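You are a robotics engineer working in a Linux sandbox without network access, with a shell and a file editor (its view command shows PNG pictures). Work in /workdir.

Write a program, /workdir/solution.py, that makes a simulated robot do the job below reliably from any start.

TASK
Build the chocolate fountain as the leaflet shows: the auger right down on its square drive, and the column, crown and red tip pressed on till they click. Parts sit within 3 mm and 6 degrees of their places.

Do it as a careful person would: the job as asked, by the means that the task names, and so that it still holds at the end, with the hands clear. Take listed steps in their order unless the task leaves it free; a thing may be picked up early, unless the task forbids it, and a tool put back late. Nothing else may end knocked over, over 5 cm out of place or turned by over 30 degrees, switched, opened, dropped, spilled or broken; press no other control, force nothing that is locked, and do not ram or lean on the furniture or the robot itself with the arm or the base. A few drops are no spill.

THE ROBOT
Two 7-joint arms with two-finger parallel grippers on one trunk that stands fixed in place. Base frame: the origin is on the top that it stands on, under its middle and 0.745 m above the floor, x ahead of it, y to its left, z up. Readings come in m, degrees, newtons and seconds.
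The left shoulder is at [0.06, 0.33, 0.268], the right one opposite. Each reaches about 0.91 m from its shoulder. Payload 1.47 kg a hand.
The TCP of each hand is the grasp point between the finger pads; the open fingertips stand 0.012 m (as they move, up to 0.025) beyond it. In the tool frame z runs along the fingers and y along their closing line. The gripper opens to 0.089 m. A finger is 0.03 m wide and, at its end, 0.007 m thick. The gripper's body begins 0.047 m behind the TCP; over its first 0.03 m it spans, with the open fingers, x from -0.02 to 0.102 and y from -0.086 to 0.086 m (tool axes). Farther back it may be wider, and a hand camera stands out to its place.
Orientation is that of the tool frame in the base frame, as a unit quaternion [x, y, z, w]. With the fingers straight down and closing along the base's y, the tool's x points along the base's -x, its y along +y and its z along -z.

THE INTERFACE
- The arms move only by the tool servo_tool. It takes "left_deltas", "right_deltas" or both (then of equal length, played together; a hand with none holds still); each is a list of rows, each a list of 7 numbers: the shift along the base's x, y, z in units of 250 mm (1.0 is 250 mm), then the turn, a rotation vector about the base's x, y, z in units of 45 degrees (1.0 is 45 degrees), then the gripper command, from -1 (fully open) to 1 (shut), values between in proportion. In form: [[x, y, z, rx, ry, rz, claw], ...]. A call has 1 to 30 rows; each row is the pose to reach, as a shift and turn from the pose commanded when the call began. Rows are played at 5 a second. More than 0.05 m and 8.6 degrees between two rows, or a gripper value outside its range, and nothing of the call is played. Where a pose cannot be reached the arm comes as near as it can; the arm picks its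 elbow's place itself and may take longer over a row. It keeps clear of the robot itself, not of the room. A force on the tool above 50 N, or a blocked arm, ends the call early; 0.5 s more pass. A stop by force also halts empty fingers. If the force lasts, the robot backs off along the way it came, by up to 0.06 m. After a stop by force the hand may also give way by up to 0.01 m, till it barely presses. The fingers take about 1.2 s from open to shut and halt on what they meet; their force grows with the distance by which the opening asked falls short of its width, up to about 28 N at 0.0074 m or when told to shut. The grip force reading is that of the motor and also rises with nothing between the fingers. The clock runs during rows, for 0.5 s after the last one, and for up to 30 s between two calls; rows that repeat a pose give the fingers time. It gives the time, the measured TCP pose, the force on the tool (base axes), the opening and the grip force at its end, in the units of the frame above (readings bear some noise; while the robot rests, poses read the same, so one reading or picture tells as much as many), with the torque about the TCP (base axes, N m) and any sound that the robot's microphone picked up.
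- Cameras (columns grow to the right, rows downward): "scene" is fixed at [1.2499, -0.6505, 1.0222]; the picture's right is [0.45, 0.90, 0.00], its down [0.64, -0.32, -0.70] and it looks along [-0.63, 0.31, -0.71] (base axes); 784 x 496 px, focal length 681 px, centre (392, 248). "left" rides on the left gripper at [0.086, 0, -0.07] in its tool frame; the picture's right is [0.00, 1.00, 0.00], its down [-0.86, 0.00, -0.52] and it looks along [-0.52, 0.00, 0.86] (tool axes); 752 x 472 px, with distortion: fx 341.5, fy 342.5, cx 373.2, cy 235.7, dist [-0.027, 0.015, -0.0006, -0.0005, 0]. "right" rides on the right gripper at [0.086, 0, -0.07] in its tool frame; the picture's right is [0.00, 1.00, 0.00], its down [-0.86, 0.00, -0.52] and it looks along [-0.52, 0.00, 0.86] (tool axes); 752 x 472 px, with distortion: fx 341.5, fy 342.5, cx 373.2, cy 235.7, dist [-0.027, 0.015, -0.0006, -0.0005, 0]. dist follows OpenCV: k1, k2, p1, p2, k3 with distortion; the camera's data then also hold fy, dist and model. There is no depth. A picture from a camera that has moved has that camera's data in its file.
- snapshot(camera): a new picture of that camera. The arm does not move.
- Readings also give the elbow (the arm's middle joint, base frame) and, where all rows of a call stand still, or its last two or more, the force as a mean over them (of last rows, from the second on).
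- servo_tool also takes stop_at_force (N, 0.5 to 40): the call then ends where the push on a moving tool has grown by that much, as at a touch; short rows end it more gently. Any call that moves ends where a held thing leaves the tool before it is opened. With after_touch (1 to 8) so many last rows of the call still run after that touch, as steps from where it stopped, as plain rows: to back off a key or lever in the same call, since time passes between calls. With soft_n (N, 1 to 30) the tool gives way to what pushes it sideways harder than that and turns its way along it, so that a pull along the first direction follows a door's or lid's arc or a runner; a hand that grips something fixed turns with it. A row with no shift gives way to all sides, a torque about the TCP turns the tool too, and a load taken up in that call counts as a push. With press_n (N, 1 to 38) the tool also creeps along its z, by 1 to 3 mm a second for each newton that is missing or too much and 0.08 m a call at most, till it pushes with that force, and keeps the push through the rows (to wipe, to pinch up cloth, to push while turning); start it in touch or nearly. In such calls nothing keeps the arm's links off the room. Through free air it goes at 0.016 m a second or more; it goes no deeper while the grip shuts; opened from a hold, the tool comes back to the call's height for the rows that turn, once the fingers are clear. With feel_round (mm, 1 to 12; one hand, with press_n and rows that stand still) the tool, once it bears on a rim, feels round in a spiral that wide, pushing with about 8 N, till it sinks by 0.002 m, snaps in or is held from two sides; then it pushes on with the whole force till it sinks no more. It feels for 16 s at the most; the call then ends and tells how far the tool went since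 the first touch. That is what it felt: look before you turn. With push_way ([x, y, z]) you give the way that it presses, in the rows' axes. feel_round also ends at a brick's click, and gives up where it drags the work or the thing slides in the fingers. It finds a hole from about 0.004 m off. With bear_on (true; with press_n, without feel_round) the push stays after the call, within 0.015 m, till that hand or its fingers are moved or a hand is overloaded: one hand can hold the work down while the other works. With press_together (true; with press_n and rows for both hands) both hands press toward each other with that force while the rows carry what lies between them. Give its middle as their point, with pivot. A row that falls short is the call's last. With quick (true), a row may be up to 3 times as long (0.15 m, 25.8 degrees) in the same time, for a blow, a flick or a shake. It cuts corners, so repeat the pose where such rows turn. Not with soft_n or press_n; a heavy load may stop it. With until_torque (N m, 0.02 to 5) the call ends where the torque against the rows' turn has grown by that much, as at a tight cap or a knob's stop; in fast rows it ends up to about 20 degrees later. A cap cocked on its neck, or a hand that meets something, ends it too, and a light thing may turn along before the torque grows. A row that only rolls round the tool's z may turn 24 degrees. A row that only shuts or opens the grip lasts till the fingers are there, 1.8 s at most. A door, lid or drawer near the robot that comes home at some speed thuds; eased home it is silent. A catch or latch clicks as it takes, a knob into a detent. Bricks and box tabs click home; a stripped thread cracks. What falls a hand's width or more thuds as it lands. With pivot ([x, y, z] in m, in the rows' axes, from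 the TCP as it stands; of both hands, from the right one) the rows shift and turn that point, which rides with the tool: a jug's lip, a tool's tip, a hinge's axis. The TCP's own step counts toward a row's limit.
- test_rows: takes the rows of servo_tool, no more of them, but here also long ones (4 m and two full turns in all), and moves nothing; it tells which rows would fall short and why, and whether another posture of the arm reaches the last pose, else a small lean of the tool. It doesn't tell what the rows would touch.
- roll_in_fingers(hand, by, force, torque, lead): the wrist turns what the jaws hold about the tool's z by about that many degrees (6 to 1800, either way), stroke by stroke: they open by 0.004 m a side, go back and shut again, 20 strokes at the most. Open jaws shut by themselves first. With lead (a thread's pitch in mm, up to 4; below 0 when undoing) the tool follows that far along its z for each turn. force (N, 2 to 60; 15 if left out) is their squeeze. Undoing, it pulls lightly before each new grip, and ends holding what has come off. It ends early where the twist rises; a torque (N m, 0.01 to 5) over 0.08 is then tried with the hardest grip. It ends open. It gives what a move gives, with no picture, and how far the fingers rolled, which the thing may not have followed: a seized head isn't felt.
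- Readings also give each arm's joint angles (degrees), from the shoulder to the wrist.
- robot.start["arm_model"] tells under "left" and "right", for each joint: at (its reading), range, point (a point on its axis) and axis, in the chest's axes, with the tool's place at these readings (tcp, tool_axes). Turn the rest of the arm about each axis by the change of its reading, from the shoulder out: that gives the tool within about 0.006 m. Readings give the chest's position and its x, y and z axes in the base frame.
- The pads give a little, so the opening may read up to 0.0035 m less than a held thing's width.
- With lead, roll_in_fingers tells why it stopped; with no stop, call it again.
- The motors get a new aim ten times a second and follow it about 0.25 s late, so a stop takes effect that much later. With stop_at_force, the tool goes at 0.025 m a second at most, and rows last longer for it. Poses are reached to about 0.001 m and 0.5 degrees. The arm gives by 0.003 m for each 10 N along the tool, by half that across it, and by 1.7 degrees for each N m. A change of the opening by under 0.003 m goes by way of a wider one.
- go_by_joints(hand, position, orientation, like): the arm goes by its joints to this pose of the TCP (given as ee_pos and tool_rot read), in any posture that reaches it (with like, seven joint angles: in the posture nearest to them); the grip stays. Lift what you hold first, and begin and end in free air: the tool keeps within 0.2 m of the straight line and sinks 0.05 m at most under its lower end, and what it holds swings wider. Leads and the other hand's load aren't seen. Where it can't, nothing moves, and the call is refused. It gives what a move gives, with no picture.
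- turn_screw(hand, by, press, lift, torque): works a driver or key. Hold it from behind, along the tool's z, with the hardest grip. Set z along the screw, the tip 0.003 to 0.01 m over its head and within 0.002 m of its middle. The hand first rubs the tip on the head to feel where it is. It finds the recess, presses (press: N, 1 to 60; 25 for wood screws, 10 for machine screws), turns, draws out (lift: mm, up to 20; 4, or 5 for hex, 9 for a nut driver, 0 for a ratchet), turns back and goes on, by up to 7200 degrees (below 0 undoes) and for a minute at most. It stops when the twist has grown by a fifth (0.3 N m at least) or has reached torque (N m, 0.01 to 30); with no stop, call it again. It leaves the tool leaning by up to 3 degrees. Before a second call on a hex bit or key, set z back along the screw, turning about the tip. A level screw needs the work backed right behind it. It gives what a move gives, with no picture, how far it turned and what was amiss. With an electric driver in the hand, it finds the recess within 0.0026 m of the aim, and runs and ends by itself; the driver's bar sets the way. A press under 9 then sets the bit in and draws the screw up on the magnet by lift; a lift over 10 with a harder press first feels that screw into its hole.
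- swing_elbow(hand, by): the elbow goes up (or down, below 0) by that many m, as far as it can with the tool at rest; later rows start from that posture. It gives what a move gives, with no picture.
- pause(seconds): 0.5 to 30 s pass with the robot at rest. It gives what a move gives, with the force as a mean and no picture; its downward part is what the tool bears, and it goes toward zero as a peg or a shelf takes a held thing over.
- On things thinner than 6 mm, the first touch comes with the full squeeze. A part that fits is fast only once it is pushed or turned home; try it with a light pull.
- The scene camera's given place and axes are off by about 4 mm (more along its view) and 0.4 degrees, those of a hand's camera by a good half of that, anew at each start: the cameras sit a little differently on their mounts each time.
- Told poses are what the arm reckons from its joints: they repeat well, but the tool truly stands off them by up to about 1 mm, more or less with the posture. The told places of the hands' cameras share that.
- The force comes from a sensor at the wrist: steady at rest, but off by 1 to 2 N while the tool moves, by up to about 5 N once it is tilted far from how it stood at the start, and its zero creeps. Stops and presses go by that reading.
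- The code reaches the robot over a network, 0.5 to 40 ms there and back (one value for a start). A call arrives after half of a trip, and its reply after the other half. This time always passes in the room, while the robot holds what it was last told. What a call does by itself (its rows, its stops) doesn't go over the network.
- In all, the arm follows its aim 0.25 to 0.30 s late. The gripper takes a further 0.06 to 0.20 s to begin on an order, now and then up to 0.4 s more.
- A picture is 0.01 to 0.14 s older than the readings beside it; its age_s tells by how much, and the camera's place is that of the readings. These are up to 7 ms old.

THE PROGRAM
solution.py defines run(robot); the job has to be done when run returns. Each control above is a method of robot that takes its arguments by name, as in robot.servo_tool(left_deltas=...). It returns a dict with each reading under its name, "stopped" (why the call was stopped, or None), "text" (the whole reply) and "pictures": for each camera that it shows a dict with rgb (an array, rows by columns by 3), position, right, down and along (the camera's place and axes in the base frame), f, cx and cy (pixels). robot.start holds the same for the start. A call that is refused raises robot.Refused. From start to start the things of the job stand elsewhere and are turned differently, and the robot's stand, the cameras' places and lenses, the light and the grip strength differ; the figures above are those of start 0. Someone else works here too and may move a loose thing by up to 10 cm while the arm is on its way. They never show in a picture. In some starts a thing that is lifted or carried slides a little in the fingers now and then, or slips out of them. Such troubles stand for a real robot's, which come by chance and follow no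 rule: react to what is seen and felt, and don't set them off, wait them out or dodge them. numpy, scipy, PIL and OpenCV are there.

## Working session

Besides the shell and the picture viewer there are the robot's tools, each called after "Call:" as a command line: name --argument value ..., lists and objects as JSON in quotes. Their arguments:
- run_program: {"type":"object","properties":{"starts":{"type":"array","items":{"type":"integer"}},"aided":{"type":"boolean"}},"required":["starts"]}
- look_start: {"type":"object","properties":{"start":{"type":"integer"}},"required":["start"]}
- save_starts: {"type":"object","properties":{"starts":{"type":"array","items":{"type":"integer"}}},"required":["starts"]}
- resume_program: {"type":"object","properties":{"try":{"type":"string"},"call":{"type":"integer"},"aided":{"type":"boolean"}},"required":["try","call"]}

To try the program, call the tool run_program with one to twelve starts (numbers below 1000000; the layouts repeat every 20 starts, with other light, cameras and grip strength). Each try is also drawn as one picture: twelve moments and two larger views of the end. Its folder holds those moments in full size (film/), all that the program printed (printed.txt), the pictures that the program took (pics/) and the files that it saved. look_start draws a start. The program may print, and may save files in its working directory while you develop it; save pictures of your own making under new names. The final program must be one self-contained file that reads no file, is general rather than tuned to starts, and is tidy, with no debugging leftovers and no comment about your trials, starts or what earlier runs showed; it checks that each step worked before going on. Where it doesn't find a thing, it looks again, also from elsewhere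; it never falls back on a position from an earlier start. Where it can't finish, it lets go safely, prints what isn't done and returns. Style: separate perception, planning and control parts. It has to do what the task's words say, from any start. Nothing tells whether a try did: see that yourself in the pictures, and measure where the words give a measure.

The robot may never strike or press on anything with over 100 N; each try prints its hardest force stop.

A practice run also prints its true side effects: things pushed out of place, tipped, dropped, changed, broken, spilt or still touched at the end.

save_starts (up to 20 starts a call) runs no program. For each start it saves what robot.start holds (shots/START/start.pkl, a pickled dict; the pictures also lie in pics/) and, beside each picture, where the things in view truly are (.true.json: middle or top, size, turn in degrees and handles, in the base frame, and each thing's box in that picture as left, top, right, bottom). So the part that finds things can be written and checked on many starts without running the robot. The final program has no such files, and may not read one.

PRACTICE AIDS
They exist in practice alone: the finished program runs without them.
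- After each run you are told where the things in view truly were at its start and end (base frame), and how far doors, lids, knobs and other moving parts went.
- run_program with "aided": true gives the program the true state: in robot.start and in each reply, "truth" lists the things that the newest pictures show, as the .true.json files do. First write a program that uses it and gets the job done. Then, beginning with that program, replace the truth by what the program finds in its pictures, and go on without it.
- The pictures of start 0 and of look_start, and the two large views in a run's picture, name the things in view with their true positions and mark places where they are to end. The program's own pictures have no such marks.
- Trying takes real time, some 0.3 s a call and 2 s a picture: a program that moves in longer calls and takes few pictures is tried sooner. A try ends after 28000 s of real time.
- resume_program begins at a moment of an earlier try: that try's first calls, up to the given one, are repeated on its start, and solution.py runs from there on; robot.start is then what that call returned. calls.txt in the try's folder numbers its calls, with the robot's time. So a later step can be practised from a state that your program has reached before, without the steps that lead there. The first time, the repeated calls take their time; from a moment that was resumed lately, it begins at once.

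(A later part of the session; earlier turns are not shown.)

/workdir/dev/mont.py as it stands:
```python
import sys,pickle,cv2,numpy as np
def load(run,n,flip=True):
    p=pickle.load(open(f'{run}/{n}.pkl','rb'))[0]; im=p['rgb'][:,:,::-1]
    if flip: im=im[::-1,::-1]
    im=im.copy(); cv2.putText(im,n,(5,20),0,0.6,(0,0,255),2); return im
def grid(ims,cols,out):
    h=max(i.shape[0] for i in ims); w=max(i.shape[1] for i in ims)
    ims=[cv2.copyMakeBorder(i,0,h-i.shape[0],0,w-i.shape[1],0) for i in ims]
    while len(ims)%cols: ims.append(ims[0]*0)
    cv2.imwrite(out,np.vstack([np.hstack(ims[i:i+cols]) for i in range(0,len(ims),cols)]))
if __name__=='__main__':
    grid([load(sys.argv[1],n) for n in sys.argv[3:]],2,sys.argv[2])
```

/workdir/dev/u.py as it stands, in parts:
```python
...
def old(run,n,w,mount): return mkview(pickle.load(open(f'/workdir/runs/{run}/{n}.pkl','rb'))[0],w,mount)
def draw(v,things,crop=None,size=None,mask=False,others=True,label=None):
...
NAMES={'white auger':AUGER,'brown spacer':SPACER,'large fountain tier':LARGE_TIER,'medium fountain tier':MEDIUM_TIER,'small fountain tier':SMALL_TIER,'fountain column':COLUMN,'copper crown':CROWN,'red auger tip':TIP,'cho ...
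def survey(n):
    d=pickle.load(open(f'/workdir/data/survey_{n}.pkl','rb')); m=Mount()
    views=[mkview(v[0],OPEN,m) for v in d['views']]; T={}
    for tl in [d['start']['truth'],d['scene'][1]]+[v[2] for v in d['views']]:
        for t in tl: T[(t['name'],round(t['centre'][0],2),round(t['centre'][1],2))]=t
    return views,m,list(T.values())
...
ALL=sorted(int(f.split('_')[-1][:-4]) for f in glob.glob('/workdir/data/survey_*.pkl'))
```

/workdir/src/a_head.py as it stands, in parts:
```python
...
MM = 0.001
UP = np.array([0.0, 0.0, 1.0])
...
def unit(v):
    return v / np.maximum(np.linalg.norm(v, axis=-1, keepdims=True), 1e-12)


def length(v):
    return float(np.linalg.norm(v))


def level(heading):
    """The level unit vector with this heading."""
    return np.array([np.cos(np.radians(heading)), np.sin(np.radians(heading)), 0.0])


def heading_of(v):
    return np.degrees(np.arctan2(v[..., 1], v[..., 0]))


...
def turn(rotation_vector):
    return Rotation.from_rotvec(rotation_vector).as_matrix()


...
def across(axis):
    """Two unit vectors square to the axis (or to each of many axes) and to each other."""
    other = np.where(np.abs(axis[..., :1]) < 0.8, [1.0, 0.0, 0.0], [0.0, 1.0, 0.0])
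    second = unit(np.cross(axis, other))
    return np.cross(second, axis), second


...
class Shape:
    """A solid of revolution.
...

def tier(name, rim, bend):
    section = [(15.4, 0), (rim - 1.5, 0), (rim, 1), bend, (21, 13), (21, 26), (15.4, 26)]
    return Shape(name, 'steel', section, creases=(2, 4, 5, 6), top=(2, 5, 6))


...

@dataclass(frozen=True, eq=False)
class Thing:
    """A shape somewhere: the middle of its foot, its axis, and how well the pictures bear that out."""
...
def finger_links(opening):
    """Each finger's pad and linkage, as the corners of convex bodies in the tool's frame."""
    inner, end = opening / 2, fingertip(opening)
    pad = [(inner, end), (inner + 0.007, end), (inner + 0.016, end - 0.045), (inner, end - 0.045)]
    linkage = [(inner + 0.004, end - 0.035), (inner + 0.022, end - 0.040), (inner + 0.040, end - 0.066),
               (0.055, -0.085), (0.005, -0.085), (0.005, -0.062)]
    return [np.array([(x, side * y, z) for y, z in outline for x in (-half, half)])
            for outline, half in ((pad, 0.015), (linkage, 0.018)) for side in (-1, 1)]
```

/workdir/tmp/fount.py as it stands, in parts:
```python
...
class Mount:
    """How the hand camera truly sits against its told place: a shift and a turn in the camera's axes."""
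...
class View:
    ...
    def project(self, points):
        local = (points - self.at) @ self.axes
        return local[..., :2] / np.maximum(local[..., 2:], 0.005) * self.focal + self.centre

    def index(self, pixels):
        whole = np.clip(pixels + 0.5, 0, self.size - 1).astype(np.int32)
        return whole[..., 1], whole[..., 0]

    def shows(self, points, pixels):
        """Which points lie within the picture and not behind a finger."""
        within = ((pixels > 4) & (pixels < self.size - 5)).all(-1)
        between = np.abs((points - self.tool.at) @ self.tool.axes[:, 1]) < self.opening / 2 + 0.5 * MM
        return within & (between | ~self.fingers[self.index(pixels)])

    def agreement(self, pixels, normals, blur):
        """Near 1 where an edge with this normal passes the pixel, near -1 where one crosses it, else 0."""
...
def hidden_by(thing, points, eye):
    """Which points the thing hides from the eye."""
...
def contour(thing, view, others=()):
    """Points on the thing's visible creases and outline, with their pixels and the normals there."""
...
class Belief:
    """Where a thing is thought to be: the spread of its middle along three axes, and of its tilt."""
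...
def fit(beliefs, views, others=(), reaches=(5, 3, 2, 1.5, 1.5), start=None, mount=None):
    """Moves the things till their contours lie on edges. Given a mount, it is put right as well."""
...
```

View /workdir/tmp/m.png

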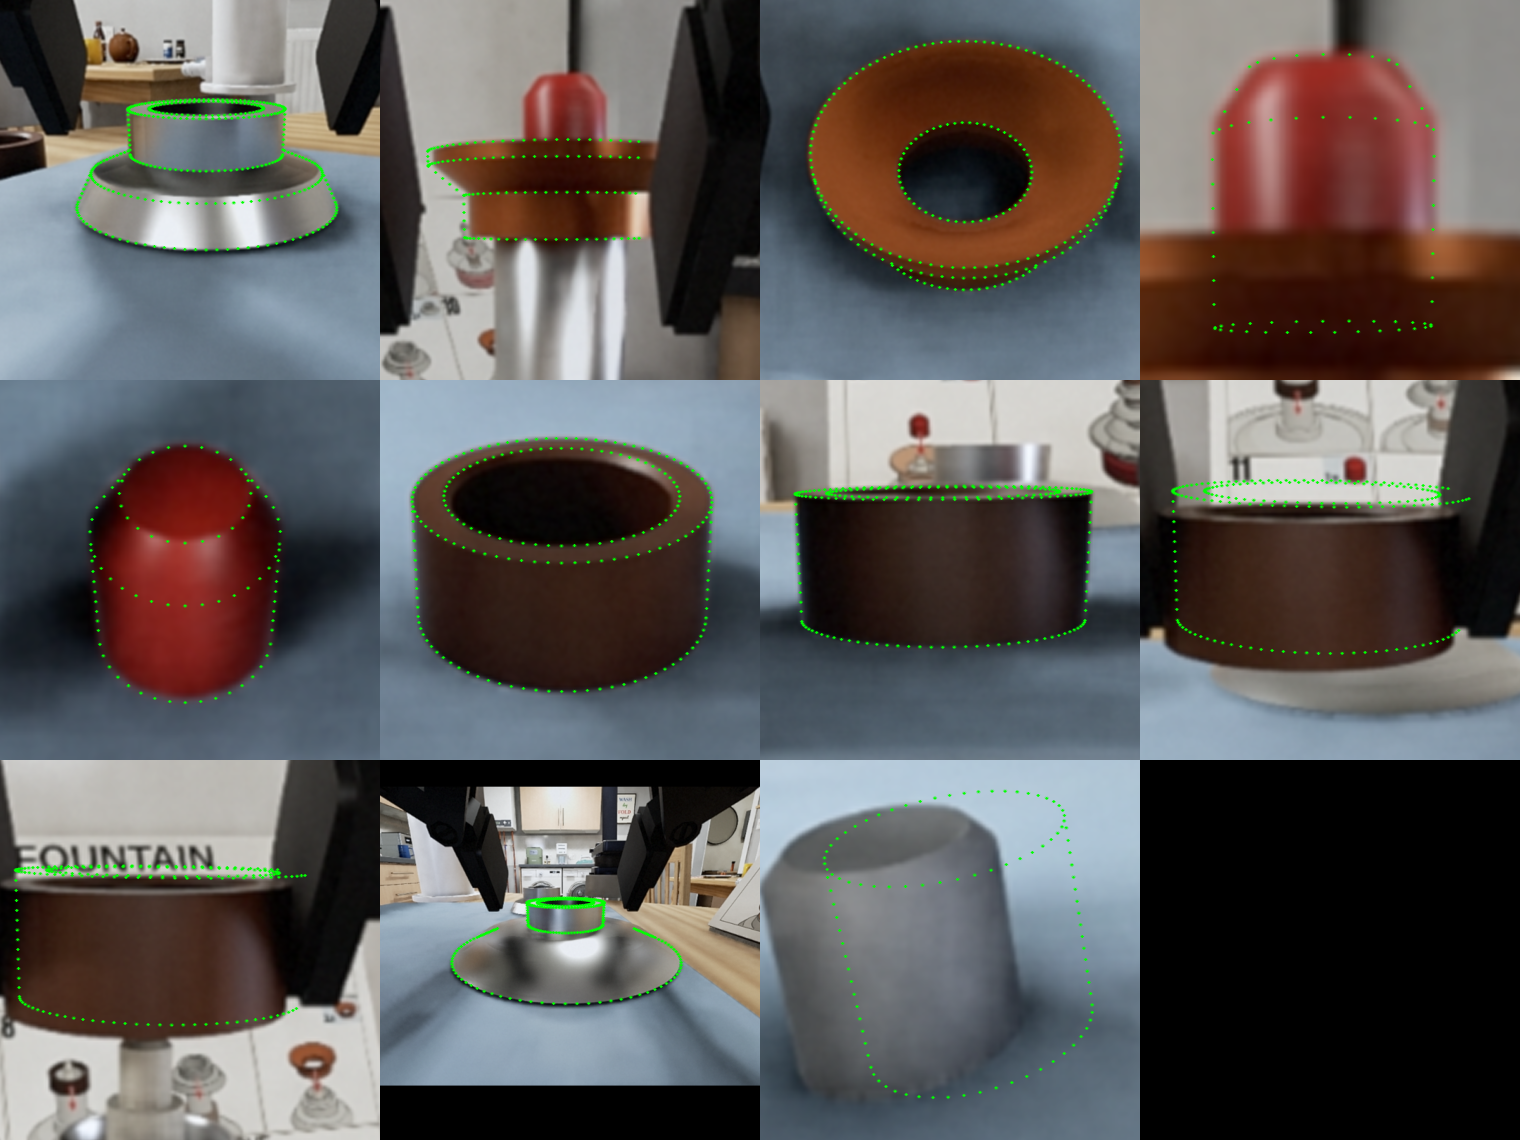

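```bash
cd /workdir; python3 - <<'E'
s=open('src/a_head.py').read()
a=s.index("def tier("); b=s.index("@dataclass(frozen=True, eq=False)\nclass Thing")
s=s[:a]+'''def tier(name, rim, bend, creases=(2, 4, 5, 6)):
    section = [(15.4, 0), (rim - 1.5, 0), (rim, 0.8), bend, (21, 13.8), (21, 26), (15.4, 26)]
    return Shape(name, 'steel', section, creases, top=(2, 5, 6))


BASE = Shape('base', 'steel', [(0, 0), (72, 0), (72, 50), (91, 81), (91, 84), (85.3, 84), (59, 54), (0, 54)],
             creases=(4, 5, 6), top=(4, 5))
COLUMN = Shape('column', 'steel', [(13, 0), (15, 0), (15, 162), (13, 162)], creases=(1, 2, 3), top=(2, 3))
AUGER = Shape('auger', 'white', [(0, 0), (6, 0), (6, 168), (4, 168), (4, 178), (0, 178)], creases=(1, 2, 4), top=(4,))
SPACER = Shape('spacer', 'brown', [(16.6, 0), (21, 0), (21, 18), (16.3, 18), (15.5, 17), (15.5, 1)],
               creases=(0, 1, 2, 3), top=(2, 3))
LARGE_TIER = tier('large tier', 60, (44, 8.6))
MEDIUM_TIER = tier('medium tier', 48, (38, 9))
SMALL_TIER = tier('small tier', 36, (31, 10), creases=(2, 3, 4, 5, 6))
CROWN = Shape('crown', 'copper', [(15.3, 0), (20, 0), (20, 9), (28, 15.2), (28, 18), (12.6, 10.5), (12.6, 8), (15.3, 8)],
              creases=(1, 3, 4, 5), top=(4, 5))
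TIP = Shape('red tip', 'red', [(4.3, 0), (9, 0), (9, 15), (6, 20), (0, 20), (0, 10), (4.3, 10)],
            creases=(1, 3), top=(1, 2, 3))
CUP = Shape('cup', 'steel', [(13, 0), (17, 0), (17, 45), (13, 45)], creases=(1, 2, 3), top=(2, 3))
PEG = Shape('peg', 'steel', [(0, 0), (12, 0), (12, 23), (10, 25), (0, 25)], creases=(1, 3), top=(1, 2))


'''+s[b:]
s=s.replace("(inner + 0.022, end - 0.040), (inner + 0.040, end - 0.066),","(inner + 0.019, end - 0.040), (inner + 0.034, end - 0.064),")
open('src/a_head.py','w').write(s)
E
cat > src/b_perception2.py <<'E'

def locate(belief, views, others=(), tries=3):
    """The best fit within the belief's spread: tries many places roughly, then fits the likeliest."""
    thing, count = belief.thing, 2500
    draws = np.random.default_rng(0).normal(size=(count, 5)) * np.linspace(0, 1.6, count)[:, None]
    shifts = (draws[:, :3] * belief.spread) @ belief.axes.T
    turns = turn(np.radians(belief.tilt) * draws[:, 3:] @ across(thing.axis))
    marks, weight = np.zeros(count), 6
    for view in views:
        points, _, normals = contour(thing, view, others)
        some = slice(None, None, len(points) // 90 + 1)
        moved = (points[some] - thing.middle) @ turns.transpose(0, 2, 1) + (thing.middle + shifts)[:, None]
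        marks += view.agreement(view.project(moved), normals[some], 1.5).sum(1)
        weight += len(points[some])
    marks = marks / weight - 0.005 * (draws ** 2).sum(1)
    pixel = min(length(view.at - thing.middle) / view.focal[0] for view in views)
    found = []
    for k in peaks(marks, shifts, 3 * pixel, tries):
        axis = turns[k] @ thing.axis
        start = Thing(thing.shape, thing.middle + shifts[k] - axis * thing.shape.height / 2, axis)
        found += fit([belief], views, others, reaches=(4, 3, 2, 1.5), start=[start])
    return max(found, key=lambda other: other.support)


def peaks(marks, places, apart, count):
    """The indices of the best marks whose places lie apart."""
    marks, best = marks.copy(), []
    while len(best) < count and np.isfinite(marks).any():
        best.append(int(marks.argmax()))
        marks[np.linalg.norm(places - places[best[-1]], axis=1) < apart] = -np.inf
    return best


def colour_of(thing, views, others=()):
    """The median colour of the thing's visible faces."""
    section, axes = thing.shape.section, np.array([*across(thing.axis), thing.axis])
    angles = np.linspace(0, 2 * np.pi, 12, endpoint=False)
    points = thing.foot + np.array([(r * np.cos(a), r * np.sin(a), z) for a in angles
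                                    for r, z in (section[1:] + section[:-1]) / 2]) @ axes
    colours = [np.zeros((0, 3))]
    for view in views:
        pixels = view.project(points)
        seen = view.shows(points, pixels)
        for other in (thing, *others):
            seen &= ~hidden_by(other, points, view.at)
        colours.append(view.rgb[view.index(pixels[seen])])
    colours = np.vstack(colours)
    return np.median(colours, 0) if len(colours) else np.ones(3)


def ground_grid(low, high, step):
    x, y = np.meshgrid(np.arange(low[0], high[0], step), np.arange(low[1], high[1], step))
    return np.dstack([x, y, 0 * x])


WORKSPACE = np.array([[0.08, -0.45], [1.0, 0.07]])


class Board:
    """The blue board on the table."""
    HEIGHT = 10 * MM

    def __init__(self, centre, heading, size):
        self.centre, self.half = np.r_[centre, 0.0], np.array(size) / 2
        self.axes = np.array([level(heading), level(heading + 90)])

    def beyond(self, points):
        """How far the points lie outside of the board's outline (below 0 within it), and which way is out."""
        local = (points - self.centre) @ self.axes.T
        over = np.abs(local) - self.half
        out = np.where(over.max(-1, keepdims=True) > 0, np.maximum(over, 0), over >= over.max(-1, keepdims=True))
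        distance = np.linalg.norm(np.maximum(over, 0), axis=-1) + np.minimum(over.max(-1), 0)
        return distance, unit(out * np.sign(local)) @ self.axes

    def resting(self, shape, places):
        """The feet and axes with which the shape may rest at these places: flat, or leaning on the edge."""
        (beyond, out), radius, doubt = self.beyond(places), shape.foot_radius, 4 * MM
        feet = np.vstack([places[beyond < doubt] + UP * self.HEIGHT, places[beyond > radius - doubt]])
        axes = np.tile(UP, (len(feet), 1))
        if radius > 0.4 * shape.height + self.HEIGHT:
            leans = (beyond > -doubt) & (beyond < radius + doubt)
            sine = self.HEIGHT / (radius + 1.05 * beyond[leans, None].clip(0, radius))
            feet = np.vstack([feet, places[leans] + UP * radius * sine])
            axes = np.vstack([axes, out[leans] * sine + UP * np.sqrt(1 - sine ** 2)])
        return feet, axes


def scan(shape, feet, axes, views, others=(), blur=1.5):
    """For each foot and axis: how well the shape's top circles there lie on edges in the pictures."""
    angles = np.linspace(0, 2 * np.pi, 18, endpoint=False)[:, None]
    marks, weights = np.zeros(len(feet)), np.full(len(feet), 0.5)
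    alive = np.arange(len(feet))
    for done, (r, z) in enumerate(shape.top[::-1]):
        first, second = across(axes[alive])
        centres = feet[alive] + z * axes[alive]
        points = np.float32(centres[:, None] + r * (first[:, None] * np.cos(angles) + second[:, None] * np.sin(angles)))
        for view in views:
            pixels = view.project(points)
            seen = view.shows(points, pixels)
            for other in others:
                seen &= ~hidden_by(other, centres, view.at)[:, None]
            normals = unit(np.roll(pixels, 1, 1) - np.roll(pixels, -1, 1))[..., ::-1] * [1, -1]
            marks[alive] += (view.agreement(pixels, normals, blur) * seen).mean(1)
            weights[alive] += seen.mean(1)
        alive = np.argsort(-marks / weights)[:max(len(feet) // 10, 500)] if not done else alive
    return np.where(np.isin(np.arange(len(feet)), alive), marks / weights, -1.0)


def warmth_map(places, views, base):
    """How red against blue the ground looks at these places in each view; nan where it doesn't show."""
    layers = []
    for view in views:
        points = places.reshape(-1, 3)
        pixels = view.project(points)
        red, _, blue = view.rgb[view.index(pixels)].T
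        seen = view.shows(points, pixels) & ~hidden_by(base, points, view.at)
        layers.append(np.where(seen, (red - blue) / (red + blue + 10), np.nan).reshape(places.shape[:2]))
    return np.array(layers)


def find_base(views, mount):
    """Finds the bowl, and sets the camera's mount right by it."""
    feet = ground_grid(*WORKSPACE, 6 * MM).reshape(-1, 3) + UP * Board.HEIGHT
    marks = scan(BASE, feet, np.tile(UP, (len(feet), 1)), views, blur=2.5)
    belief = Belief(Thing(BASE, feet[marks.argmax()]), (20 * MM, 20 * MM, 0.3 * MM), 0.1)
    return fit([belief], views, reaches=(9, 7, 5, 3, 2, 1.5), mount=mount)[0]


def find_ground(views, base):
    """Finds the board, and the places beyond it where something (the leaflet) hides the table."""
    step, low = 2 * MM, np.array([0.0, -0.6])
    places = ground_grid(low, (1.15, 0.45), step)
    warmth = warmth_map(places + UP * Board.HEIGHT, views, base)
    shown = np.isfinite(warmth).sum(0)
    usual = np.take_along_axis(np.sort(warmth, 0), np.maximum(shown - 1, 0)[None] // 2, 0)[0]
    from_base = np.linalg.norm(places[..., :2] - base.foot[:2], axis=2)
    blue = np.nanpercentile(usual[from_base < 0.16], 35)
    wood = np.nanpercentile(usual[from_base < 0.45], 85)
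    mask = np.uint8((usual < blue + 0.16 * (wood - blue)) | (from_base < BASE.radius))
    _, labels = cv2.connectedComponents(cv2.morphologyEx(mask, cv2.MORPH_OPEN, np.ones((9, 9))))
    region = labels == labels.flat[from_base.argmin()]
    centre, size, heading = cv2.minAreaRect(np.float32(places[region][:, :2]))
    return Board(centre, heading, size), usual, blue, wood

E
cat > tmp/t4.py <<'E'
import sys; sys.path.insert(0,'dev')
from u import *
ims=[]
for n in ALL:
    views,m,T=survey(n); t0=time.time(); b=find_base(views,m); t1=time.time(); B,u,bl,wo=find_ground(views,b)
    tb=[t for t in T if 'board' in t['name']][0]['centre']
    print(n,(b.foot-tb)*1e3,round(b.support,2),'board',(B.centre-tb)[:2]*1e3,B.half*2e3,round(heading_of(B.axes[0]),1),round(bl,2),round(wo,2),'%.1f %.1f'%(t1-t0,time.time()-t1))
    ims.append(cv2.resize(cv2.applyColorMap(np.uint8(np.nan_to_num((u-bl)/(wo-bl)*200+30).clip(0,255)),cv2.COLORMAP_JET)[::-1],None,fx=.66,fy=.66))
grid(ims,4,'tmp/m.png')
E
time python3 tmp/t4.py
```

```text
1 [  0.19 -62.03 -18.32] 0.72 board [ 1. -3.] [308. 614.] 90.0 -0.15 0.26 0.5 1.4
2 [ -0.68 -59.52 -18.7 ] 0.76 board [-1. -6.] [318. 614.] 90.0 -0.11 0.33 0.4 1.2
10 [  0.22 -60.17 -18.18] 0.77 board [-0. -1.] [304. 616.] 90.0 -0.19 0.28 0.4 1.1
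14 [ -2.3  -59.52 -18.23] 0.76 board [-3.  0.] [614. 306.] 0.0 -0.09 0.38 0.5 1.2
20 [  0.07 -60.39 -18.44] 0.71 board [  0. -16.] [334. 612.] 90.0 -0.2 0.22 0.5 1.4
23 [ -1.25 -59.06 -18.35] 0.76 board [-1.  0.] [614. 306.] 0.0 -0.14 0.31 0.5 1.4
24 [ -0.59 -61.92 -18.47] 0.76 board [-2. -3.] [304. 616.] 90.0 -0.04 0.38 0.5 1.5
25 [ -2.2  -61.5  -18.51] 0.73 board [-2.39 -2.79] [305.69 614.19] 89.7 -0.06 0.34 0.4 1.3
26 [ -2.27 -60.1  -18.16] 0.7 board [-3.  0.] [306. 614.] 90.0 -0.15 0.29 0.5 1.5
28 [  0.42 -59.51 -18.2 ] 0.77 board [1. 1.] [308. 614.] 90.0 -0.15 0.3 0.5 1.3
29 [  0.17 -58.52 -18.26] 0.76 board [0. 0.] [306. 616.] 90.0 -0.07 0.39 0.5 1.2
31 [ -1.07 -62.61 -18.24] 0.75 board [-1. -4.] [306. 614.] 90.0 -0.16 0.29 0.5 1.5
32 [ -0.49 -59.62 -18.4 ] 0.72 board [-1.  0.] [306. 614.] 90.0 -0.1 0.29 0.5 1.2
37 [  2.38 -60.08 -18.34] 0.74 board [3. 0.] [614. 306.] -0.0 -0.17 0.27 0.4 1.3
38 [ -0.43 -58.05 -18.43] 0.74 board [-2.  2.] [616. 306.] 0.0 -0.1 0.35 0.4 1.2
39 [ -0.2  -58.01 -18.64] 0.75 board [-1.  1.] [304. 614.] 90.0 -0.16 0.28 0.4 1.1
real	0m29.162s
user	0m35.541s
sys	0m5.010s
```

View /workdir/tmp/m.png

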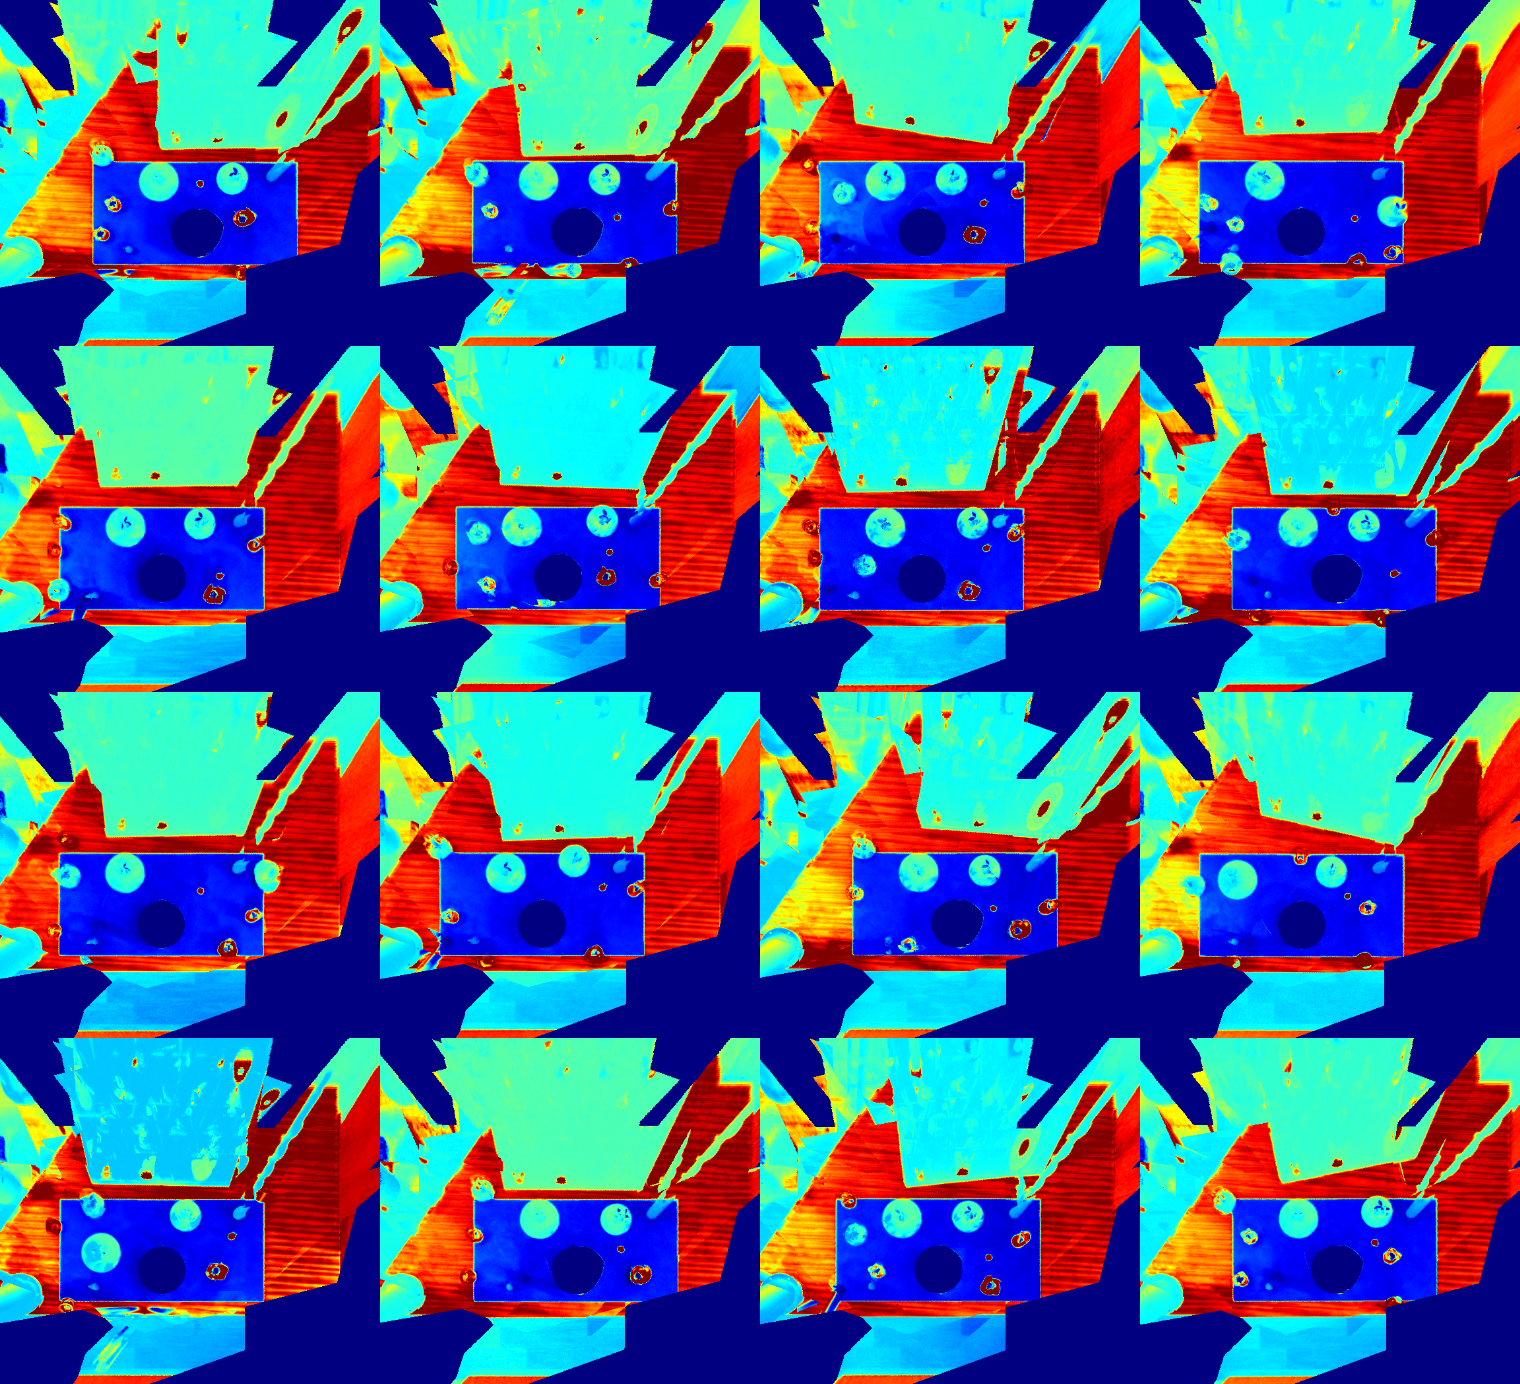

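```bash
cd /workdir; python3 - <<'E'
s=open('src/b_perception2.py').read()
a=s.index("def find_ground(")
s=s[:a]+'''class Screen:
    """What stands tall beyond the board (the leaflet), as a map of distances from its footprint."""
    HEIGHT = 0.27

    def __init__(self, footprint, low, step):
        self.low, self.step = low, step
        inside, outside = (cv2.distanceTransform(np.uint8(m), cv2.DIST_L2, 5) for m in (footprint, ~footprint))
        self.distance = np.minimum(outside - inside, 1000) * step

    def beyond(self, points):
        cell = np.clip((points[..., :2] - self.low) / self.step, 0, np.array(self.distance.shape[::-1]) - 1).astype(int)
        return self.distance[cell[..., 1], cell[..., 0]]


def blob(mask, width, choose):
    """One connected patch of the mask, once everything narrower than the width (cells) is gone."""
    count, labels = cv2.connectedComponents(cv2.morphologyEx(np.uint8(mask), cv2.MORPH_OPEN, np.ones((width, width))))
    return labels == choose(labels) if count > 1 else np.zeros_like(mask)


def find_ground(views, base):
    """Finds the board by its blue, and the leaflet as the widest patch beyond it where no wood shows."""
    step, low = 2 * MM, np.array([0.0, -0.55])
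    places = ground_grid(low, (1.15, 0.2), step)
    warmth = np.sort(warmth_map(places + UP * Board.HEIGHT, views, base), 0)
    last = np.maximum(np.isfinite(warmth).sum(0) - 1, 0)[None]
    usual, warmest = (np.take_along_axis(warmth, k, 0)[0] for k in (last // 2, last))
    from_base = np.linalg.norm(places[..., :2] - base.foot[:2], axis=2)
    blue, wood = np.nanpercentile(usual[from_base < 0.16], 35), np.nanpercentile(usual[from_base < 0.45], 85)

    patch = blob((usual < blue + 0.2 * (wood - blue)) | (from_base < BASE.radius), 9,
                 lambda labels: labels.flat[from_base.argmin()])
    heading = cv2.minAreaRect(np.float32(places[patch][:, :2]))[2]
    axes = np.array([level(heading), level(heading + 90)])
    local, sides = places[patch] @ axes.T, []
    for k in (0, 1):
        strip = np.round(local[:, 1 - k] / 0.01)
        ends = np.array([(local[strip == s, k].min(), local[strip == s, k].max()) for s in np.unique(strip)])
        sides.append((np.percentile(ends[:, 0], 30) - step, np.percentile(ends[:, 1], 70) + step))
    board = Board((np.mean(sides, 1) @ axes)[:2], heading, np.ptp(sides, axis=1))

    covered = (warmest < blue + 0.65 * (wood - blue)) & (board.beyond(places)[0] > 0) & (places[..., 1] > board.centre[1])
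    patch = blob(cv2.morphologyEx(np.uint8(covered), cv2.MORPH_CLOSE, np.ones((3, 3))), 21,
                 lambda labels: np.bincount(labels.ravel())[1:].argmax() + 1)
    footprint = np.zeros(patch.shape, np.uint8)
    if patch.any():
        cv2.fillConvexPoly(footprint, cv2.convexHull(cv2.findNonZero(np.uint8(patch))), 1)
    return board, Screen(footprint > 0, low, step)


def candidates(shape, views, board, others, region=WORKSPACE, count=5):
    """The likeliest places where this shape rests within the region."""
    places = ground_grid(*region, 3 * MM).reshape(-1, 3)
    feet, axes = board.resting(shape, places)
    marks = scan(shape, feet, axes, views, [other for other in others if other.shape is BASE])
    found = []
    for k in peaks(marks, feet, 8 * MM, count):
        flat = axes[k, 2] == 1
        belief = Belief(Thing(shape, feet[k], axes[k]), (10 * MM, 10 * MM, (0.7 if flat else 2) * MM), 1 if flat else 5)
        found += fit([belief], views, others, reaches=(3, 2, 1.5))
    return found

'''
open('src/b_perception2.py','w').write(s)
E
cat > tmp/t5.py <<'E'
import sys; sys.path.insert(0,'dev')
from u import *
out=[]
for n in ALL[int(sys.argv[1])::2]:
    views,m,T=survey(n); b=find_base(views,m); B,S=find_ground(views,b); t0=time.time()
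    tb=[t for t in T if 'board' in t['name']][0]['centre']; lf=[t for t in T if 'leaflet' in t['name']][0]
    xs=np.arange(0.2,1.0,0.005); ys=np.arange(-0.1,0.2,0.002); G=np.dstack(np.meshgrid(xs,ys)); M=S.beyond(G)<0; y0=ys[M.any(1)].min(); xr=xs[M[ys<y0+0.1].any(0)]
    print(n,'board',(B.centre-tb)[:2]*1e3,B.half*2e3,'leaf',lf['centre'][:2],lf['yaw'],'front',round(y0-lf['centre'][1],3),np.array([xr.min(),xr.max()])-lf['centre'][0])
    for sh in (LARGE_TIER,MEDIUM_TIER,SMALL_TIER,SPACER,CROWN,TIP,COLUMN,CUP,PEG):
        tr=[np.array(t['centre']) for t in T if NAMES.get(t['name']) is sh]
        if sh is CUP: tr=[np.array(tb)+[.23,.11,.0045]]
        if sh is PEG: tr=[np.array(tb)+[-.19,-.11,-.005]]
        C=candidates(sh,views,B,[b],count=10 if sh is SPACER else 5)
        for i,c in enumerate(C):
            d=min([c.middle-x for x in tr],key=length); near=min([t for t in T if t['name'] in NAMES],key=lambda t:length((c.middle-t['centre'])[:2]))
            out.append(dict(n=n,shape=sh.name,rank=i,d=d*1e3,ok=length(d)<0.007,sup=c.support,col=colour_of(c,views,[b]),tilt=c.tilt,ttilt=near['tilt'],near=near['name'] if length((c.middle-near['centre'])[:2])<0.04 else '',at=c.middle,ntrue=len(tr),board=colour_of(Thing(Shape('d','',[(0,0),(230,0),(231,0)],(),()),b.foot),views,[b])))
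    print('  %.1fs'%(time.time()-t0))
pickle.dump(out,open(f'tmp/cand{sys.argv[1]}.pkl','wb'))
E
export OMP_NUM_THREADS=1 OPENBLAS_NUM_THREADS=1; (python3 tmp/t5.py 0 > tmp/o0 2>&1 &  python3 tmp/t5.py 1 > tmp/o1 2>&1; wait); cat tmp/o0 tmp/o1 | paste - - ; cat > tmp/t6.py <<'E'
import pickle,numpy as np
np.set_printoptions(precision=2,suppress=True,linewidth=200)
O=pickle.load(open('tmp/cand0.pkl','rb'))+pickle.load(open('tmp/cand1.pkl','rb'))
for sh in dict.fromkeys(o['shape'] for o in O):
    A=[o for o in O if o['shape']==sh]; good={}
    for o in A:
        if o['ok']:
            k=(o['n'],tuple(np.round(o['at']-o['d']/1e3,3)))
            if k not in good or good[k]['sup']<o['sup']: good[k]=o
    G=list(good.values()); N=sum({o['n']:o['ntrue'] for o in A}.values()); Bd=sorted([o for o in A if not o['ok']],key=lambda o:-o['sup'])
    f=lambda o:np.array([o['col'][0]/o['col'][1],o['col'][0]/o['col'][2],o['col'][1]/o['board'][1]])
    print(sh,len(G),'of',N,'sup',np.percentile([o['sup'] for o in G],[0,10,50]),'rank',max(o['rank'] for o in G),'err',np.mean([o['d'] for o in G],0),np.std([o['d'] for o in G],0),'tilterr',round(max(abs(o['tilt']-o['ttilt']) for o in G),1))
    print('    col min',np.min([f(o) for o in G],0),'max',np.max([f(o) for o in G],0))
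    print('    false',[(round(float(o['sup']),2),o['near'][:6],np.round(f(o),1).tolist()) for o in Bd[:4]])
E
python3 tmp/t6.py
```

```text
1 board [ 0.95 -2.94] [309.65 618.44] leaf [0.692, 0.104] 1.0 front -0.102 [-0.15  0.24]	  10.2s
10 board [-1. -1.] [308. 618.] leaf [0.509, 0.146] -9.0 front -0.122 [-0.08  0.21]	  9.5s
20 board [ 0. -1.] [616. 308.] leaf [0.51, 0.128] 1.0 front -0.098 [-0.07  0.23]	  11.0s
24 board [-1. -3.] [308. 618.] leaf [0.47, 0.112] 1.0 front -0.1 [-0.18  0.21]	  11.3s
26 board [-2.  0.] [310. 616.] leaf [0.531, 0.116] 1.0 front -0.096 [-0.1   0.21]	  10.9s
29 board [1. 1.] [308. 618.] leaf [0.705, 0.12] -5.0 front -0.114 [-0.01  0.24]	  10.9s
32 board [0. 0.] [616. 310.] leaf [0.487, 0.105] -1.0 front -0.097 [-0.18  0.14]	  11.0s
38 board [0. 1.] [616. 308.] leaf [0.639, 0.117] 6.0 front -0.103 [-0.21  0.26]	  11.1s
2 board [0. 0.] [310. 616.] leaf [0.639, 0.08] 1.0 front -0.098 [-0.16  0.27]	  10.1s
14 board [-3.  0.] [310. 618.] leaf [0.525, 0.147] 1.0 front -0.097 [-0.06  0.22]	  9.2s
23 board [-1.  0.] [310. 614.] leaf [0.576, 0.124] -2.0 front -0.102 [-0.07  0.25]	  14.2s
25 board [-3. -3.] [308. 618.] leaf [0.607, 0.103] 0.0 front -0.099 [-0.06  0.26]	  11.2s
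28 board [0. 0.] [616. 310.] leaf [0.576, 0.107] 2.0 front -0.095 [-0.09  0.26]	  10.8s
31 board [-0.91 -3.31] [308.81 617.26] leaf [0.59, 0.134] -13.0 front -0.136 [-0.06  0.27]	  11.0s
37 board [ 4. -1.] [616. 308.] leaf [0.583, 0.09] 0.0 front -0.096 [-0.09  0.26]	  11.1s
39 board [0. 1.] [616. 308.] leaf [0.617, 0.146] 11.0 front -0.086 [-0.04  0.24]	  11.1s
large tier 16 of 16 sup [0.63 0.64 0.67] rank 0 err [-0.26  0.32  0.38] [1.14 1.2  0.42] tilterr 0.3
    col min [0.94 0.91 0.75] max [1.16 1.37 0.98]
    false [(0.46, 'large ', [1.0, 1.1, 0.8]), (0.43, 'medium', [0.9, 0.9, 0.9]), (0.43, 'large ', [1.0, 1.0, 0.8]), (0.43, 'large ', [1.0, 1.0, 1.0])]
medium tier 16 of 16 sup [0.6  0.64 0.66] rank 0 err [-0.12  0.13  0.04] [1.08 1.39 0.39] tilterr 0.5
    col min [0.96 0.95 0.58] max [1.17 1.4  0.99]
    false [(0.49, 'small ', [1.0, 1.1, 1.1]), (0.48, 'small ', [1.1, 1.3, 0.9]), (0.46, 'medium', [1.1, 1.2, 0.8]), (0.45, 'small ', [1.0, 1.1, 0.9])]
small tier 16 of 16 sup [0.52 0.6  0.63] rank 0 err [-0.4   0.63  0.17] [1.23 1.2  0.71] tilterr 1.4
    col min [0.93 0.9  0.6 ] max [1.24 1.49 0.97]
    false [(0.53, 'small ', [1.0, 1.0, 0.8]), (0.43, 'brown ', [1.0, 1.0, 0.7]), (0.42, 'small ', [1.1, 1.2, 0.8]), (0.41, 'brown ', [0.9, 0.8, 0.7])]
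spacer 46 of 48 sup [0.48 0.66 0.77] rank 8 err [-0.34  0.25 -0.11] [1.31 1.4  0.51] tilterr 2.2
    col min [1.27 1.48 0.12] max [2.42 4.86 0.51]
    false [(0.62, 'brown ', [1.5, 2.3, 0.4]), (0.6, 'small ', [1.1, 1.2, 0.5]), (0.6, 'brown ', [1.3, 1.4, 0.2]), (0.6, 'brown ', [1.6, 2.1, 0.3])]
crown 16 of 16 sup [0.7  0.76 0.83] rank 0 err [-0.61  0.01 -0.54] [1.25 1.52 0.45] tilterr 1.3
    col min [1.67 2.92 0.14] max [ 3.59 16.92  0.5 ]
    false [(0.5, 'brown ', [1.3, 1.4, 0.3]), (0.5, 'brown ', [1.2, 1.6, 0.3]), (0.5, 'brown ', [1.2, 1.5, 0.3]), (0.47, 'brown ', [1.1, 1.3, 0.3])]
red tip 16 of 16 sup [0.6  0.61 0.67] rank 0 err [-0.44 -0.11 -0.71] [1.35 1.44 0.44] tilterr 1.3
    col min [3.2  3.26 0.09] max [ 7.57 12.74  0.36]
    false [(0.42, '', [1.0, 1.0, 1.5]), (0.4, '', [1.1, 1.2, 1.0]), (0.4, '', [1.0, 1.0, 1.2]), (0.38, '', [1.1, 1.2, 1.5])]
column 16 of 16 sup [0.49 0.53 0.63] rank 0 err [-0.76  0.16 -0.06] [1.22 1.31 0.49] tilterr 1.1
    col min [0.91 0.79 0.68] max [1.08 1.21 0.97]
    false [(0.4, 'small ', [1.1, 1.3, 0.6]), (0.38, 'brown ', [1.4, 2.0, 0.5]), (0.36, 'copper', [2.1, 4.6, 0.6]), (0.34, '', [1.4, 1.8, 0.6])]
cup 15 of 16 sup [0.45 0.46 0.48] rank 3 err [ 0.07 -0.15  0.03] [1.2 1.5 0.4] tilterr 0.8
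    col min [0.88 0.8  0.66] max [1.13 1.23 0.87]
    false [(0.48, 'brown ', [1.6, 2.5, 0.3]), (0.46, 'brown ', [1.9, 3.2, 0.2]), (0.46, '', [1.2, 1.5, 0.8]), (0.45, 'small ', [1.0, 1.2, 0.3])]Traceback (most recent call last):
  File "/workdir/tmp/t6.py", line 12, in <module>
    print(sh,len(G),'of',N,'sup',np.percentile([o['sup'] for o in G],[0,10,50]),'rank',max(o['rank'] for o in G),'err',np.mean([o['d'] for o in G],0),np.std([o['d'] for o in G],0),'tilterr',round(max(abs(o['tilt']-o['ttilt']) for o in G),1))
                                 ~~~~~~~~~~~~~^^^^^^^^^^^^^^^^^^^^^^^^^^^^^^^^^
    return _quantile_unchecked(
        a, q, axis, out, overwrite_input, method, keepdims, weights)
    return _ureduce(a,
                    func=_quantile_ureduce_func,
    ...<5 lines>...
                    overwrite_input=overwrite_input,
                    method=method)
    r = func(a, **kwargs)
    result = _quantile(arr,
                       quantiles=q,
    ...<2 lines>...
                       out=out,
                       weights=wgt)
    slices_having_nans = np.isnan(arr[-1, ...])
                                  ~~~^^^^^^^^^
IndexError: index -1 is out of bounds for axis 0 with size 0
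```

```bash
cd /workdir; cat > tmp/t7.py <<'E'
import sys; sys.path.insert(0,'dev')
from u import *
O=pickle.load(open('tmp/cand0.pkl','rb'))+pickle.load(open('tmp/cand1.pkl','rb'))
for n in (1,10,20,32): print([(np.round(o['d'],0).tolist(),round(float(o['sup']),2)) for o in O if o['shape']=='peg' and o['n']==n])
for o in O:
    if not o['ok'] and o['sup']>0.52 and o['shape'] in('spacer','small tier') and length(o['d'])<20: print(o['n'],o['shape'],o['at'],o['d'],round(o['sup'],2),round(o['tilt']),o['ttilt'])
m=Mount(); m.error=np.r_[np.array([1.17,.16,-4.2])*1e-3,np.radians([-.14,-.08,.01])]
ims=[]
for n,w in (('aug_pre',.04),('aug_at',.04),('aug_up',.0115),('aug_over',.0115)):
    v=old('006_start7',n,w,m); im=draw(v,[]); ims.append(cv2.resize(im[:,286:466],None,fx=2,fy=2,interpolation=cv2.INTER_CUBIC))
grid(ims,4,'tmp/m.png')
E
python3 tmp/t7.py
```

```text
[([78.0, 202.0, -1.0], 0.37), ([305.0, 210.0, 0.0], 0.36), ([-82.0, 40.0, -1.0], 0.28), ([-48.0, 130.0, -1.0], 0.28), ([-96.0, 294.0, -9.0], 0.38)]
[([-47.0, 168.0, -0.0], 0.3), ([282.0, 212.0, -1.0], 0.29), ([79.0, 205.0, -1.0], 0.31), ([-144.0, 241.0, -11.0], 0.31), ([471.0, 164.0, 0.0], 0.35)]
[([79.0, 205.0, -2.0], 0.37), ([304.0, 214.0, -1.0], 0.39), ([-95.0, 208.0, 0.0], 0.32), ([-122.0, 14.0, 0.0], 0.37), ([461.0, 142.0, -0.0], 0.34)]
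[([-20.0, 246.0, 0.0], 0.36), ([4.0, 105.0, -0.0], 0.35), ([259.0, 214.0, -1.0], 0.39), ([-89.0, -57.0, -11.0], 0.41), ([-138.0, 179.0, -11.0], 0.31)]
1 spacer [ 0.32 -0.27  0.02] [ 4.77 -5.9  -0.35] 0.55 1 0
1 spacer [ 0.35 -0.18  0.02] [ 5.31 -6.44  0.47] 0.58 1 0
20 spacer [ 0.21 -0.1   0.02] [ 6.52 -4.65  0.45] 0.55 0 0
26 spacer [ 0.76 -0.23  0.02] [-6.29  4.    0.12] 0.53 1 0
32 spacer [ 0.17 -0.12  0.01] [-1.52  6.81 -1.24] 0.6 20 19
38 spacer [ 0.27 -0.05  0.02] [-4.36  5.61 -0.21] 0.62 2 0
38 spacer [ 0.36 -0.25  0.02] [ 3.41  6.21 -0.25] 0.56 0 0
23 small tier [ 0.3  -0.12  0.02] [-5.04  5.09 -1.83] 0.53 0 0
28 spacer [ 0.23 -0.23  0.02] [5.9  4.02 0.53] 0.6 1 0
31 spacer [ 0.68 -0.21  0.02] [-5.68 -6.61 -0.75] 0.55 1 0
31 spacer [ 0.69 -0.21  0.02] [ 3.7  -7.06 -0.51] 0.53 1 0
37 spacer [ 0.27 -0.28  0.02] [ 6.7  -4.65  1.96] 0.53 22 19
```

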